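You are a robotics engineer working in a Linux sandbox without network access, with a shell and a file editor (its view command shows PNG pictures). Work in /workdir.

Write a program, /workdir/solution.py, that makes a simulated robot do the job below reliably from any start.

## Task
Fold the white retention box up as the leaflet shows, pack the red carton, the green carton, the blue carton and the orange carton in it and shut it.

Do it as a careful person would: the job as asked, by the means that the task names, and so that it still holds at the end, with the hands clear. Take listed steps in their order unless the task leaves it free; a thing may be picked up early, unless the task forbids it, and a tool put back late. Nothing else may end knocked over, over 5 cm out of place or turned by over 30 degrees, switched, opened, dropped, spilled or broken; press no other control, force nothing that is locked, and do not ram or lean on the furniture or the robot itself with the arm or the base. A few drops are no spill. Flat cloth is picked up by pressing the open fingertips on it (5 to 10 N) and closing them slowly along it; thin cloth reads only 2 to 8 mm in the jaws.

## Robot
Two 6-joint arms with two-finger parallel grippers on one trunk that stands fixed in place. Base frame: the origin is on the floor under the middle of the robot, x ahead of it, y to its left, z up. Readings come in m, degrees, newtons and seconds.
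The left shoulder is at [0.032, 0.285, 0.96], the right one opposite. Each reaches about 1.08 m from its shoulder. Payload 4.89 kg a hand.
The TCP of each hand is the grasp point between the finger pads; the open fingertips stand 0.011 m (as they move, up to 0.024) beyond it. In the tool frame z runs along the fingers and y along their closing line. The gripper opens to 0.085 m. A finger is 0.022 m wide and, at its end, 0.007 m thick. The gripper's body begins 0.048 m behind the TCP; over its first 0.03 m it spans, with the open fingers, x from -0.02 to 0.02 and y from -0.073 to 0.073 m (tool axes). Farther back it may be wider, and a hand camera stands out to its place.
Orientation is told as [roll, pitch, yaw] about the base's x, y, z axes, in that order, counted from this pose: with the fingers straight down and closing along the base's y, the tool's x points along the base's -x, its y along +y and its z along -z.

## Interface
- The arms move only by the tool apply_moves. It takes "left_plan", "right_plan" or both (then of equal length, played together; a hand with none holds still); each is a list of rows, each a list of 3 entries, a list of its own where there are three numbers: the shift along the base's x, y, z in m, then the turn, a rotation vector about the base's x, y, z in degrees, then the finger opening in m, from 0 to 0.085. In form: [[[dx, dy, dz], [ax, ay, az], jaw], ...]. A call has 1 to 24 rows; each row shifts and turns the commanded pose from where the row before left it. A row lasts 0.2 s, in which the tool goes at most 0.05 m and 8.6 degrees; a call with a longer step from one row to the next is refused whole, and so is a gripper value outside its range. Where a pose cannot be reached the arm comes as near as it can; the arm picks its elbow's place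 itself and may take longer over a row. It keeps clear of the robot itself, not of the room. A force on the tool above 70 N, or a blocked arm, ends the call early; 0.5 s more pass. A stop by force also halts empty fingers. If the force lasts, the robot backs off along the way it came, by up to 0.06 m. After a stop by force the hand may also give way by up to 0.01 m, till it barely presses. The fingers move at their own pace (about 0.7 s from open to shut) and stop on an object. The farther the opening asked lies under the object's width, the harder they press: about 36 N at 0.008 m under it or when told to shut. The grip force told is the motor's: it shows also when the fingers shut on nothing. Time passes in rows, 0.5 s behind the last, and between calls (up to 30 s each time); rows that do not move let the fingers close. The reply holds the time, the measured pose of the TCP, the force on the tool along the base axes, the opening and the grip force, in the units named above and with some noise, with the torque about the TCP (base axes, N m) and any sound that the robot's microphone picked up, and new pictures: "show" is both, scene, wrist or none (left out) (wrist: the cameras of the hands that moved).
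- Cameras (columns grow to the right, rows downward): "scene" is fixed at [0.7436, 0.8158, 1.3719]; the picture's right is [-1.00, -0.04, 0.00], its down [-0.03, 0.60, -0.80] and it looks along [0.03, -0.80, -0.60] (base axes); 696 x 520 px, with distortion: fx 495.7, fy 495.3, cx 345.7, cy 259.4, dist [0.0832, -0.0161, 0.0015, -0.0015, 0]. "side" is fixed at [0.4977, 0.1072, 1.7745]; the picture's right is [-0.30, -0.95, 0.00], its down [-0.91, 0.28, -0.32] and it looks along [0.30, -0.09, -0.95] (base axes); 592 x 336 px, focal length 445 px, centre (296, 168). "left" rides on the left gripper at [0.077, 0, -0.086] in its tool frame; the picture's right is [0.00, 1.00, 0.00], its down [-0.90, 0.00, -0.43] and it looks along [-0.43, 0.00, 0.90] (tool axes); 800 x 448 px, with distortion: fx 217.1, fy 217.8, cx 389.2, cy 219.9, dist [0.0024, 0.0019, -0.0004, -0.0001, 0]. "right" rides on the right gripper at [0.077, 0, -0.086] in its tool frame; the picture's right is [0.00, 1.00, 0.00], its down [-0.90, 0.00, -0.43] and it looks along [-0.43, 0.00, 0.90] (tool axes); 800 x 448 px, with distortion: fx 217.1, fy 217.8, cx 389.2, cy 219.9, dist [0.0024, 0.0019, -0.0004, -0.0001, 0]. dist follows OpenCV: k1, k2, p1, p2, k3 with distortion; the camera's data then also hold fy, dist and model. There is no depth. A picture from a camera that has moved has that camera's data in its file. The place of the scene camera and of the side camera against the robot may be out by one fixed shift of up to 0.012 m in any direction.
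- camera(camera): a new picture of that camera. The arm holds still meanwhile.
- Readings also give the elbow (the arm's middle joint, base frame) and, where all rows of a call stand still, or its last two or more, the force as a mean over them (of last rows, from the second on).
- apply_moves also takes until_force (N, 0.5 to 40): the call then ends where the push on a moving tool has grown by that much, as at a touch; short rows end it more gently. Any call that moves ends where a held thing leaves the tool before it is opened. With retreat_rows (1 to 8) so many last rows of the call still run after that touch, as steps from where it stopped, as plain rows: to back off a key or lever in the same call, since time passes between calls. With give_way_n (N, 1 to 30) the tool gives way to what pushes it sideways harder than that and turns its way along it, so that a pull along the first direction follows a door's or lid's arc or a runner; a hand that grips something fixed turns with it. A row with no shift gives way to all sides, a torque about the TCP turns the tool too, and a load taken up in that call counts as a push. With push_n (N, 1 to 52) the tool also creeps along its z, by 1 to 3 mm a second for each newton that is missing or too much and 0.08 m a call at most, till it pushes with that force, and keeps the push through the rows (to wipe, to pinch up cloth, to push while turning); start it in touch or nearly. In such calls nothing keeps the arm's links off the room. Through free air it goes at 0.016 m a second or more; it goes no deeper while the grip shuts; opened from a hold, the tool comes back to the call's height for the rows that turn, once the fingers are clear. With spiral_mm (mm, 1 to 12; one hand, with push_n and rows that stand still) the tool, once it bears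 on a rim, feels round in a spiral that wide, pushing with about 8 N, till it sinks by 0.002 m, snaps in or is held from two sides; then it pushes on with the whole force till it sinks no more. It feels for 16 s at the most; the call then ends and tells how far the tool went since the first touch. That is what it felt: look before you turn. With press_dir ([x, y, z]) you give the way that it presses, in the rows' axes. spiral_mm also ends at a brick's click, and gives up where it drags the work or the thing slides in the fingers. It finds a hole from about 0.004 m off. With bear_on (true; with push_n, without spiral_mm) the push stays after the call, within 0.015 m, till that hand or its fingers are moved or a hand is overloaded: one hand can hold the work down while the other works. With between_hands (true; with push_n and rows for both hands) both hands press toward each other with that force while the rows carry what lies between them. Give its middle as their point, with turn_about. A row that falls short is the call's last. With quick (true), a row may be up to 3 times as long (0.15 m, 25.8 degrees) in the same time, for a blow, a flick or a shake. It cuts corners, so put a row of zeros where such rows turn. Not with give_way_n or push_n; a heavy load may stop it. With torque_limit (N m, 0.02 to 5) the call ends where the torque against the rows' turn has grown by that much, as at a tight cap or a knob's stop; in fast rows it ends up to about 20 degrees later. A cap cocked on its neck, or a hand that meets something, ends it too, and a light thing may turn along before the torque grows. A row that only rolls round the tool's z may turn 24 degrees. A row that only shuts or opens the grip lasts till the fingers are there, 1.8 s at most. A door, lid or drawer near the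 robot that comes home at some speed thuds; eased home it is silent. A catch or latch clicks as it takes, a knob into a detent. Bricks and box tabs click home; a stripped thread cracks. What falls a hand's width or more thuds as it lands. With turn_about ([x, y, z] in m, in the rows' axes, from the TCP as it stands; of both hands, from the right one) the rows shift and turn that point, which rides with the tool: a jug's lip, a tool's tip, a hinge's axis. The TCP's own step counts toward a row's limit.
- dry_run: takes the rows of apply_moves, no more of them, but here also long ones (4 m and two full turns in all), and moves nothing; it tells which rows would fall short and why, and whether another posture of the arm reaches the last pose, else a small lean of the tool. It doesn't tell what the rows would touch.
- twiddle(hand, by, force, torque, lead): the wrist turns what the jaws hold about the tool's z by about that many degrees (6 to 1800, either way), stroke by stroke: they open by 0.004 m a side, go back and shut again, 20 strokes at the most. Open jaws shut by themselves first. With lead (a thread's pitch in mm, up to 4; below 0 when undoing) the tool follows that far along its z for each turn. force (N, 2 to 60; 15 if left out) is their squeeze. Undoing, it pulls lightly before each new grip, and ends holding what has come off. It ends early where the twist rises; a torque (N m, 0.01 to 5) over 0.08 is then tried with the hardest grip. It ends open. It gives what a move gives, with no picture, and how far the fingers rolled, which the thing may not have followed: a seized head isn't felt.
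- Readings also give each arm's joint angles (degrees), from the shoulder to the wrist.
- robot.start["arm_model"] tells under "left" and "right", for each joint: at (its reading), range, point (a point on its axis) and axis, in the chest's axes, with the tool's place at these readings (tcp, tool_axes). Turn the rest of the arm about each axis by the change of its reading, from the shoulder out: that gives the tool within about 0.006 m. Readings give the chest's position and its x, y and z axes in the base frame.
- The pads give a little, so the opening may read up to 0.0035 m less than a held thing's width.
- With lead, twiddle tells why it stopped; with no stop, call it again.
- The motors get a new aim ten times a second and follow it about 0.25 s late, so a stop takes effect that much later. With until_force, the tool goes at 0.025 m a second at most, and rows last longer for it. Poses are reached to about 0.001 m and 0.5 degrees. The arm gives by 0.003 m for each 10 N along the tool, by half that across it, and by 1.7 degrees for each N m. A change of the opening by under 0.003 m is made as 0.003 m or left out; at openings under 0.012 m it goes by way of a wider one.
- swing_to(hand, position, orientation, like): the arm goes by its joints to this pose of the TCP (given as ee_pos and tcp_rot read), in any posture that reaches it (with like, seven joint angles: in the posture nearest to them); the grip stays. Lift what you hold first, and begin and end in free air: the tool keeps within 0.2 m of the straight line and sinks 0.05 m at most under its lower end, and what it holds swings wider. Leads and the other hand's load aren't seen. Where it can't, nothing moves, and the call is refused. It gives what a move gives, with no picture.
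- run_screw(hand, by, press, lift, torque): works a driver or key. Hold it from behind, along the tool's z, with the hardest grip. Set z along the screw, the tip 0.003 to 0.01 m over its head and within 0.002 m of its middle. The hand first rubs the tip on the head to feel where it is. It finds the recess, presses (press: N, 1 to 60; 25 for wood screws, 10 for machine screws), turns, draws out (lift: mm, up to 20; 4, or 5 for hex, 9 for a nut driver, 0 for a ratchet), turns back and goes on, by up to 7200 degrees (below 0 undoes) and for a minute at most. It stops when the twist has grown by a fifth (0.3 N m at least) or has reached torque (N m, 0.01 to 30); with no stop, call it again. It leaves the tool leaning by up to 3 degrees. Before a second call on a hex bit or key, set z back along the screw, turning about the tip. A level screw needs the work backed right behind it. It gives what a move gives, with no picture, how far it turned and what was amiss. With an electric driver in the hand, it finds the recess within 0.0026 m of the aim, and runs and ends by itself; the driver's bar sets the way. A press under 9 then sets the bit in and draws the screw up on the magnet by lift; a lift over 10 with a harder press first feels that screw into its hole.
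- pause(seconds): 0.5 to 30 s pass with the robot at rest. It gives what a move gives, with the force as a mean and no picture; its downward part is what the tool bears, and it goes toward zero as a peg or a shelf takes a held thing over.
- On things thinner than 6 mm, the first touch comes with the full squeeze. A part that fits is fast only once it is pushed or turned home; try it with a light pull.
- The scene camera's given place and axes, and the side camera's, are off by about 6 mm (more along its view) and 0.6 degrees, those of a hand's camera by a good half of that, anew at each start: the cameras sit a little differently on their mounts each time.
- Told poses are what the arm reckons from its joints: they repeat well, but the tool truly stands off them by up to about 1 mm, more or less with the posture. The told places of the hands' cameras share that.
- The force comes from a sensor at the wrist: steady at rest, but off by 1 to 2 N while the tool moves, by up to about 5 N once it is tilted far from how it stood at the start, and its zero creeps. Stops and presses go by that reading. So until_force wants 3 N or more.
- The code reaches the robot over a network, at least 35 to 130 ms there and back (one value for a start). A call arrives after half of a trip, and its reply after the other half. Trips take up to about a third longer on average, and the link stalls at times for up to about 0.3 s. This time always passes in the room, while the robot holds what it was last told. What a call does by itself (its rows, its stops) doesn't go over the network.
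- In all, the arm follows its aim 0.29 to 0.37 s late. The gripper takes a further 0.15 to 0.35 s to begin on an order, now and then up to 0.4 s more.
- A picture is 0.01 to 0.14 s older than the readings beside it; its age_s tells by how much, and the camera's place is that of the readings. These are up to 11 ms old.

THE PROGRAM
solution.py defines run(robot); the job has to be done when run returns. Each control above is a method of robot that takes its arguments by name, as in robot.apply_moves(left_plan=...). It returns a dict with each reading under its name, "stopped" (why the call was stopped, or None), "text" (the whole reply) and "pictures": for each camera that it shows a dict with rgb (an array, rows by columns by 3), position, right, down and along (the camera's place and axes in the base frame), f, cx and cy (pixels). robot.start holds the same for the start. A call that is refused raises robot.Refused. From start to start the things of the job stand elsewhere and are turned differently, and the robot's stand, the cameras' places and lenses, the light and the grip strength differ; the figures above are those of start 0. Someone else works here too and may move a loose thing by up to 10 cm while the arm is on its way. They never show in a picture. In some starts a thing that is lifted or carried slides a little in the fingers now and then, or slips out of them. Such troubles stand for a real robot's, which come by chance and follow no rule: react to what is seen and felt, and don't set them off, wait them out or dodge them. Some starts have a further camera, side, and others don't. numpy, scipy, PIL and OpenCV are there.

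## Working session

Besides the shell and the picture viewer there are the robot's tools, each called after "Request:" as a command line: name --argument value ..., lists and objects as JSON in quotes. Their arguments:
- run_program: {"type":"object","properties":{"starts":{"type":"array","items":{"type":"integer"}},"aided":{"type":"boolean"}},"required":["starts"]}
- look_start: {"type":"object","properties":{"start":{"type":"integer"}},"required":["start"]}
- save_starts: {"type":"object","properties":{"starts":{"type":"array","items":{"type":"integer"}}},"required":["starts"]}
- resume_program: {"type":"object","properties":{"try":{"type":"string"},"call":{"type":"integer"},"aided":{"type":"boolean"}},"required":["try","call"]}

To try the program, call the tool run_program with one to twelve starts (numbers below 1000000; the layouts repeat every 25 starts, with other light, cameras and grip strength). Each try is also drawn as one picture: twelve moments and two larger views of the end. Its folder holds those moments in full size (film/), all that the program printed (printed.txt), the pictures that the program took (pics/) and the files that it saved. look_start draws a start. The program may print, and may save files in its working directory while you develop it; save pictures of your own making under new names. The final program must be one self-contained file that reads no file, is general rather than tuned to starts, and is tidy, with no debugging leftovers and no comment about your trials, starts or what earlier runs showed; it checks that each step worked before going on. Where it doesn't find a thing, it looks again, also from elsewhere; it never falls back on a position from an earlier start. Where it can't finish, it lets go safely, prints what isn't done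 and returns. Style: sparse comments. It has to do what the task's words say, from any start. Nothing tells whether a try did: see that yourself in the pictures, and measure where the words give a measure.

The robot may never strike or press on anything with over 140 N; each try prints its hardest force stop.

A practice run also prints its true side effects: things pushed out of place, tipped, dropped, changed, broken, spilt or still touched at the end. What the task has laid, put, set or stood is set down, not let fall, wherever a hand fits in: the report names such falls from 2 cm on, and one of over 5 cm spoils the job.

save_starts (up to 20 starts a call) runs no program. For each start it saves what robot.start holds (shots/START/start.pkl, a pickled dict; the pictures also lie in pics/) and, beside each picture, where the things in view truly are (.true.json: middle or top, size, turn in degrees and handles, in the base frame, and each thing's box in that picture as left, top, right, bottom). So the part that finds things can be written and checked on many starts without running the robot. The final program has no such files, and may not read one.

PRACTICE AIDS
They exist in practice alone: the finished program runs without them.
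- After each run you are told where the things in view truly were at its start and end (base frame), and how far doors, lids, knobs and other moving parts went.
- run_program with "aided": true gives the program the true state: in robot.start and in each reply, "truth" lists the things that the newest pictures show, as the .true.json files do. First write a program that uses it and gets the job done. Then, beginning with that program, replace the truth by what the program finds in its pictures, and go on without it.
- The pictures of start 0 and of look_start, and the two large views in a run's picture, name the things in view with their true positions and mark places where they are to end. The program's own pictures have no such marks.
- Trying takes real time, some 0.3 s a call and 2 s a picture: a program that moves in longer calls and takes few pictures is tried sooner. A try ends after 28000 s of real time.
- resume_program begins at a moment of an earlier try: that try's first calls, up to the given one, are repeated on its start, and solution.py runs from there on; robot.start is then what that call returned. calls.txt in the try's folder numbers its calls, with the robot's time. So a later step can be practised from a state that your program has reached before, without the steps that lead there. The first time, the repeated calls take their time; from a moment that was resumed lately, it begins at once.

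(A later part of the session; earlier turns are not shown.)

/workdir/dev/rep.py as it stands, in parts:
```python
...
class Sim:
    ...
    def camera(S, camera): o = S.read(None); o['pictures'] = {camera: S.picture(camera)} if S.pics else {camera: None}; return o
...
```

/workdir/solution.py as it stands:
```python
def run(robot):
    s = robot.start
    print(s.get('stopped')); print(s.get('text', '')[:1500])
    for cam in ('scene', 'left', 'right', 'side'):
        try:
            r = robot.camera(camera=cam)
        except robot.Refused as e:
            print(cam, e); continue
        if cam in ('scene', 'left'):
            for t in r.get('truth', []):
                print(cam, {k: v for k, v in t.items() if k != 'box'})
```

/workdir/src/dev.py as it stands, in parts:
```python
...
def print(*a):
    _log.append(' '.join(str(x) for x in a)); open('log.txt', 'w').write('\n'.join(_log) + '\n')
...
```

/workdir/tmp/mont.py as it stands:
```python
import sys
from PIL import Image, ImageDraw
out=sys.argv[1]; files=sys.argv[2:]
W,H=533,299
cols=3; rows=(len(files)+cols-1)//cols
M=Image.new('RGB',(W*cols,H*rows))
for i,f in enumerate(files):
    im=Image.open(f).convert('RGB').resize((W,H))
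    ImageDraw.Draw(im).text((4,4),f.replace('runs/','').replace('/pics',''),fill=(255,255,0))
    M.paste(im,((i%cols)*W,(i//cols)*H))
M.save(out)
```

```bash
cd /workdir; cp tmp/final_b.py solution.py; head -c 2200 runs/079_start334/printed.txt; ls runs/079_start334/pics; python3 tmp/mont.py tmp/m334.png $(ls runs/079_start334/pics/*.png | tail -6)
```

```text
stopped in row 4 (right hand): the force on the tool changed by as much as was asked; the commanded pose now lies on the row's line, as far along as the tool got
time_s: 897.8
left_ee_pos: [0.6325, 0.097, 0.8208]
left_tcp_rot: [-0.3, -9.9, -88.4]
left_contact_force: [-0.1, 0.3, 0.5]
left_ft_torque: [0.13, 0.0, -0.01]
left_width: 0.0
left_finger_force: 29.7
left_joint angles: [14.1, 33.0, 0.0, 98.8, 134.2, 80.4, -74.2]
left_elbow: [0.2831, 0.357, 1.3159]
right_ee_pos: [0.6348, -0.0176, 0.8391]
right_tcp_rot: [0.2, -12.3, 91.5]
right_contact_force: [0.8, -0.8, 1.8]
right_ft_torque: [0.06, 0.15, 0.04]
right_width: 0.0
right_finger_force: 29.7
right_joint angles: [19.9, 35.8, 0.0, 91.2, 130.8, 78.3, -71.2]
right_elbow: [0.2911, -0.3291, 1.305]
right joints allow a turn about the tool's z of: [240.0, -100.0]
chest position: [-0.0, 0.0, 0.9599]
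chest axes: [[1.0, 0.0, 0.0], [0.0, 1.0, 0.0], [0.0, 0.0, 1.0]]
stopped in row 4 (right hand): the force on the tool changed by as much as was asked; the commanded pose now lies on the row's line, as far along as the tool got
scene {'name': 'white retention box', 'centre': [0.635, 0.011, 0.741], 'size': [0.183, 0.153, 0.003], 'yaw': -179.0, 'tilt': 0, 'foot_top_z': [0.74, 0.743]}
scene {'name': 'red carton', 'centre': [0.597, -0.018, 0.753], 'size': [0.066, 0.036, 0.021], 'yaw': 1.0, 'tilt': 0, 'foot_top_z': [0.743, 0.764]}
scene {'name': 'white retention box inside', 'top': [0.635, 0.01, 0.743], 'size': [0.156, 0.116], 'yaw': -179.0}
scene {'name': 'green carton', 'centre': [0.674, -0.016, 0.753], 'size': [0.066, 0.036, 0.021], 'yaw': -178.0, 'tilt': 0, 'foot_top_z': [0.743, 0.764]}
scene {'name': 'blue carton', 'centre': [0.595, 0.036, 0.753], 'size': [0.066, 0.036, 0.021], 'yaw': -179.0, 'tilt': 0, 'foot_top_z': [0.743, 0.764]}
scene {'name': 'orange carton', 'centre': [0.672, 0.039, 0.753], 'size': [0.066, 0.036, 0.021], 'yaw': -178.0, 'tilt': 0, 'foot_top_z': [0.743, 0.764]}
scene {'name': 'white retention box lid flap', 'centre': [0.633, 0.075, 0.817], 'handles': [[0.633, 0.079, 0.803]], 'moves': 'turns', 'axis': [-1.0, -0.02, 0.0], 'pivot': [0.633, 0.068, 0.838], 'now': 89.7, 'shut_open': [90.0, 0.0]}
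scene {'name': 'whi495_scene.json
495_scene.png
496_left.json
496_left.png
497_right.json
497_right.png
498_side.json
498_side.png
```

View /workdir/tmp/m334.png

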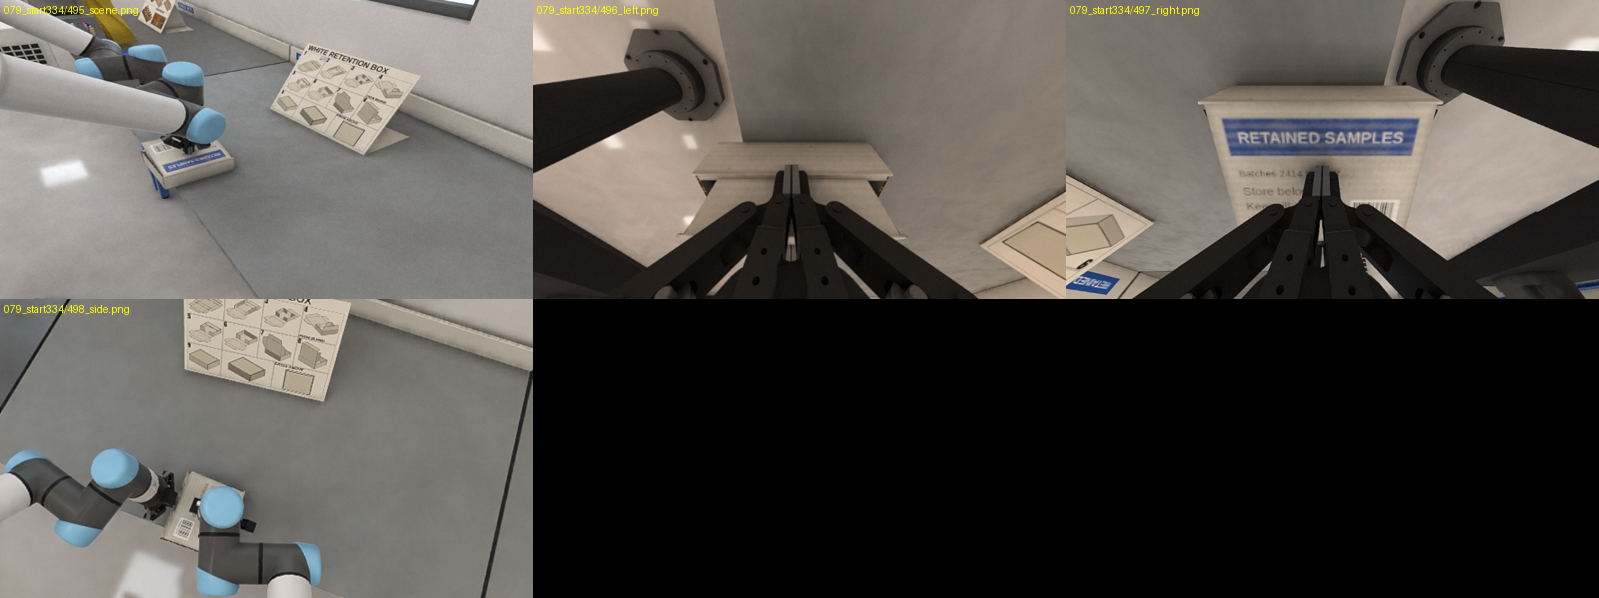

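```bash
cd /workdir; cat > solution.py <<'EOF'
def run(robot):
    s = robot.start
    for k in ('stopped', 'left_ee_pos', 'left_tcp_rot', 'left_contact_force', 'right_ee_pos', 'right_contact_force'):
        print(k, s.get(k))
    for t in robot.camera(camera='scene').get('truth', []):
        if t['name'] in ('white retention box', 'white retention box lid', 'white retention box lid flap', 'white retention box wall top'):
            print(t['name'], t.get('centre'), t.get('yaw'), t.get('tilt'), t.get('pivot'), t.get('now'))
EOF
```

```text
(no output)
```

Request:
resume_program --try "078_start334" --call 438 --aided true

```text
start 334: the program ran to its end; ended at 893 s after 1 calls; force stops 0; side effects: ret box lid is still touched; picture: runs/080_start334/film.png
truly, at the start (base frame, m): white retention box middle [0.752, 0.078, 0.741], turned 173.0 degrees; red carton middle [0.88, 0.389, 0.75], turned -5.0 degrees; white retention box inside top [0.752, 0.076, 0.743], turned 173.0 degrees; green carton middle [0.903, 0.316, 0.75], turned 140.0 degrees; blue carton middle [0.72, -0.308, 0.75], turned 102.0 degrees; orange carton middle [0.732, -0.452, 0.75], turned 162.0 degrees; white retention box right lid wing middle [0.622, -0.113, 0.741], turned to 0.0 degrees (shut 90.0, open 0.0); white retention box lid flap middle [0.718, -0.215, 0.741], turned to 0.0 degrees (shut 90.0, open 0.0); white retention box lid middle [0.729, -0.122, 0.741], turned to 0.0 degrees (shut 90.0, open 0.0); white retention box right front ear middle [0.646, 0.193, 0.741], turned to -0.0 degrees (shut 90.0, open 0.0); white retention box right back ear middle [0.623, -0.01, 0.741], turned to 0.0 degrees (shut 90.0, open 0.0); white retention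 box right side middle [0.634, 0.092, 0.741], turned to 0.0 degrees (shut 90.0, open 0.0); white retention box back wall middle [0.74, -0.025, 0.741], turned to -0.0 degrees (shut 90.0, open 0.0); white retention box left lid wing middle [0.835, -0.137, 0.741], turned to 0.0 degrees (shut 90.0, open 0.0); white retention box wall top middle [0.767, 0.21, 0.741], turned to -0.0 degrees (shut 90.0, open 0.0); white retention box front wall middle [0.764, 0.181, 0.741], turned to -0.0 degrees (shut 90.0, open 0.0)
truly, at the end (base frame, m): white retention box middle [0.634, 0.02, 0.741], turned -179.0 degrees; red carton middle [0.597, -0.009, 0.753], turned 1.0 degrees; white retention box inside top [0.634, 0.019, 0.743], turned -179.0 degrees; green carton middle [0.673, -0.007, 0.753], turned -179.0 degrees; blue carton middle [0.595, 0.045, 0.753], turned -179.0 degrees; orange carton middle [0.671, 0.048, 0.753], turned -178.0 degrees; white retention box lid middle [0.634, 0.01, 0.823], turned to 66.5 degrees (shut 90.0, open 0.0); white retention box lid flap middle [0.632, 0.094, 0.838], turned to 59.0 degrees (shut 90.0, open 0.0); white retention box wall top middle [0.632, 0.094, 0.794], turned to 94.5 degrees (shut 90.0, open 0.0); white retention box front wall middle [0.632, 0.097, 0.768], turned to 89.5 degrees (shut 90.0, open 0.0); white retention box inner wall middle [0.632, 0.09, 0.768], turned to 84.7 degrees (shut 90.0, open 0.0); white retention box back wall middle [0.636, -0.056, 0.768], turned to 90.5 degrees (shut 90.0, open 0.0); white retention box right front ear middle [0.571, 0.092, 0.767], turned to 89.6 degrees (shut 90.0, open 0.0); white retention box left front ear middle [0.694, 0.095, 0.767], turned to 89.6 degrees (shut 90.0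, open 0.0); white retention box right lid wing middle [0.548, 0.019, 0.805], turned to 94.1 degrees (shut 90.0, open 0.0); white retention box right back ear middle [0.574, -0.054, 0.767], turned to 90.0 degrees (shut 90.0, open 0.0)
truly, parts that move: white retention box right lid wing turns from 90 (shut) to 0 (open) degrees: 0 at the start, 0 to 163.5 on the way, 94.1 at the end; white retention box lid flap turns from 90 (shut) to 0 (open) degrees: 0 at the start, 0 to 108.4 on the way, 59 at the end; white retention box lid turns from 90 (shut) to 0 (open) degrees: 0 at the start, -1.5 to 66.8 on the way, 66.5 at the end; white retention box right front ear turns from 90 (shut) to 0 (open) degrees: -0 at the start, -70.3 to 144.8 on the way, 89.6 at the end; white retention box right back ear turns from 90 (shut) to 0 (open) degrees: 0 at the start, -70.2 to 154.3 on the way, 90 at the end; white retention box right side turns from 90 (shut) to 0 (open) degrees: 0 at the start, -0.1 to 158.4 on the way, 91.2 at the end; white retention box back wall turns from 90 (shut) to 0 (open) degrees: -0 at the start, -1.3 to 90.5 on the way, 90.5 at the end; white retention box left lid wing turns from 90 (shut) to 0 (open) degrees: 0 at the start, 0 to 164.4 on the way, 94.6 at the end
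stopped None
left_ee_pos [0.6309, 0.1298, 0.8316]
left_tcp_rot [0.4, -9.8, -88.6]
left_contact_force [-0.5, -0.4, 0.0]
right_ee_pos [0.6346, -0.0187, 0.8405]
right_contact_force [1.4, -1.0, 2.4]
white retention box [0.634, 0.02, 0.741] -179.0 0 None None
white retention box lid [0.634, 0.01, 0.823] None None [0.636, -0.056, 0.794] 66.5
white retention box lid flap [0.632, 0.094, 0.838] None None [0.633, 0.076, 0.851] 59.0
white retention box wall top [0.632, 0.094, 0.794] None None [0.632, 0.097, 0.794] 94.5
```

Request:
resume_program --try "078_start334" --call 439 --aided true

```text
start 334: the program ran to its end; ended at 896 s after 1 calls; force stops 0; side effects: ret box lid is still touched; ret box flap is still touched; picture: runs/081_start334/film.png
truly, at the start (base frame, m): white retention box middle [0.752, 0.078, 0.741], turned 173.0 degrees; red carton middle [0.88, 0.389, 0.75], turned -5.0 degrees; white retention box inside top [0.752, 0.076, 0.743], turned 173.0 degrees; green carton middle [0.903, 0.316, 0.75], turned 140.0 degrees; blue carton middle [0.72, -0.308, 0.75], turned 102.0 degrees; orange carton middle [0.732, -0.452, 0.75], turned 162.0 degrees; white retention box right lid wing middle [0.622, -0.113, 0.741], turned to 0.0 degrees (shut 90.0, open 0.0); white retention box lid flap middle [0.718, -0.215, 0.741], turned to 0.0 degrees (shut 90.0, open 0.0); white retention box lid middle [0.729, -0.122, 0.741], turned to 0.0 degrees (shut 90.0, open 0.0); white retention box right front ear middle [0.646, 0.193, 0.741], turned to -0.0 degrees (shut 90.0, open 0.0); white retention box right back ear middle [0.623, -0.01, 0.741], turned to 0.0 degrees (shut 90.0, open 0.0); white retention box right side middle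 [0.634, 0.092, 0.741], turned to 0.0 degrees (shut 90.0, open 0.0); white retention box back wall middle [0.74, -0.025, 0.741], turned to -0.0 degrees (shut 90.0, open 0.0); white retention box left lid wing middle [0.835, -0.137, 0.741], turned to 0.0 degrees (shut 90.0, open 0.0); white retention box wall top middle [0.767, 0.21, 0.741], turned to -0.0 degrees (shut 90.0, open 0.0); white retention box front wall middle [0.764, 0.181, 0.741], turned to -0.0 degrees (shut 90.0, open 0.0)
truly, at the end (base frame, m): white retention box lid flap middle [0.633, 0.078, 0.834], turned to 103.6 degrees (shut 90.0, open 0.0); white retention box wall top middle [0.633, 0.094, 0.794], turned to 94.5 degrees (shut 90.0, open 0.0); white retention box lid middle [0.635, 0.009, 0.825], turned to 64.1 degrees (shut 90.0, open 0.0); white retention box front wall middle [0.633, 0.097, 0.768], turned to 89.5 degrees (shut 90.0, open 0.0); white retention box inner wall middle [0.633, 0.09, 0.768], turned to 84.7 degrees (shut 90.0, open 0.0); white retention box back wall middle [0.636, -0.056, 0.768], turned to 90.5 degrees (shut 90.0, open 0.0); white retention box right lid wing middle [0.549, 0.019, 0.809], turned to 94.1 degrees (shut 90.0, open 0.0); white retention box left lid wing middle [0.72, 0.023, 0.809], turned to 94.6 degrees (shut 90.0, open 0.0); white retention box right back ear middle [0.574, -0.054, 0.767], turned to 90.0 degrees (shut 90.0, open 0.0); white retention box left back ear middle [0.698, -0.051, 0.767], turned to 90.0 degrees (shut 90.0, open 0.0); white retention box right side middle [0.543, 0.019, 0.768], turned to 91.2 degrees (shut 90.0, open 0.0); white retention box left side middle [0.725, 0.023, 0.768], turned to 91.3 degrees (shut 90.0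, open 0.0)
truly, parts that move: white retention box right lid wing turns from 90 (shut) to 0 (open) degrees: 0 at the start, 0 to 94.1 on the way, 94.1 at the end; white retention box lid flap turns from 90 (shut) to 0 (open) degrees: 0 at the start, 0 to 103.6 on the way, 103.6 at the end; white retention box lid turns from 90 (shut) to 0 (open) degrees: 0 at the start, 0 to 66.5 on the way, 64.1 at the end; white retention box right front ear turns from 90 (shut) to 0 (open) degrees: -0 at the start, -0 to -0 on the way, -0 at the end; white retention box right back ear turns from 90 (shut) to 0 (open) degrees: 0 at the start, 0 to 90 on the way, 90 at the end; white retention box right side turns from 90 (shut) to 0 (open) degrees: 0 at the start, 0 to 91.2 on the way, 91.2 at the end; white retention box back wall turns from 90 (shut) to 0 (open) degrees: -0 at the start, -0 to 90.5 on the way, 90.5 at the end; white retention box left lid wing turns from 90 (shut) to 0 (open) degrees: 0 at the start, 0 to 94.6 on the way, 94.6 at the end
stopped None
left_ee_pos [0.6322, 0.0968, 0.8212]
left_tcp_rot [-0.4, -10.0, -88.5]
left_contact_force [-0.3, 2.3, 0.5]
right_ee_pos [0.635, -0.0194, 0.8425]
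right_contact_force [0.6, -4.2, 6.5]
white retention box lid flap [0.633, 0.078, 0.834] None None [0.633, 0.073, 0.856] 103.6
white retention box wall top [0.633, 0.094, 0.794] None None [0.633, 0.098, 0.794] 94.5
white retention box lid [0.635, 0.009, 0.825] None None [0.636, -0.056, 0.794] 64.1
```

```bash
cd /workdir; cp tmp/final_b.py solution.py; cmp solution.py runs/078_start335/solution.py && echo "solution.py is the file that batch 078 ran"; A=runs/078_start335/pics; B=runs/078_start333/pics; python3 tmp/mont.py tmp/m335.png $A/000_scene.png $A/043_left.png $A/054_left.png $A/060_left.png $A/073_left.png $A/078_left.png $B/020_right.png $B/025_right.png $B/038_right.png; awk 'NR>=36 && NR<=75' runs/078_start335/calls.txt | awk '{printf "%s:%s:%s ", $1,$2,substr($4,1,1)}'
```

```text
solution.py is the file that batch 078 ran
36:57.3:a 37:61.5:a 38:62.8:a 39:64.6:a 40:65.7:a 41:66.8:a 42:68.2:a 43:71.7:a 44:71.8:c 45:73.0:a 46:74.4:a 47:78.1:a 48:78.2:c 49:79.7:a 50:83.7:a 51:85.7:a 52:86.9:a 53:89.4:a 54:90.4:a 55:92.7:a 56:94.5:a 57:95.8:a 58:95.9:c 59:97.1:a 60:99.2:a 61:102.2:a 62:102.2:c 63:103.8:a 64:107.7:a 65:109.7:a 66:110.8:a 67:113.9:a 68:114.9:a 69:117.2:a 70:119.0:a 71:120.3:a 72:120.4:c 73:121.5:a 74:123.6:a 75:126.2:a 
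```

View /workdir/tmp/m335.png

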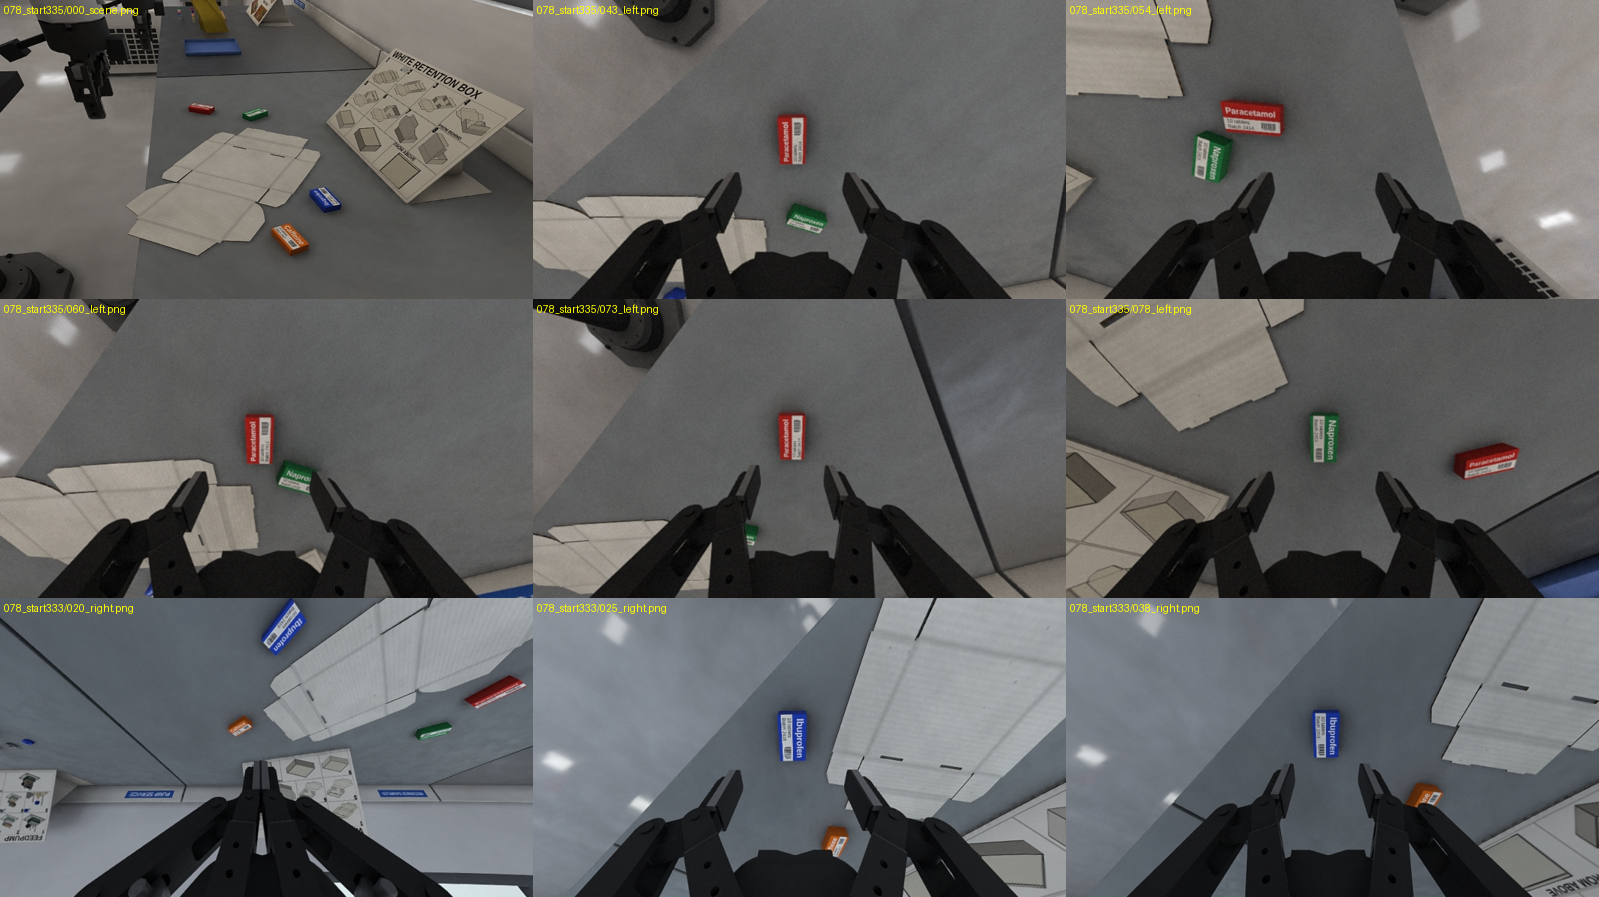

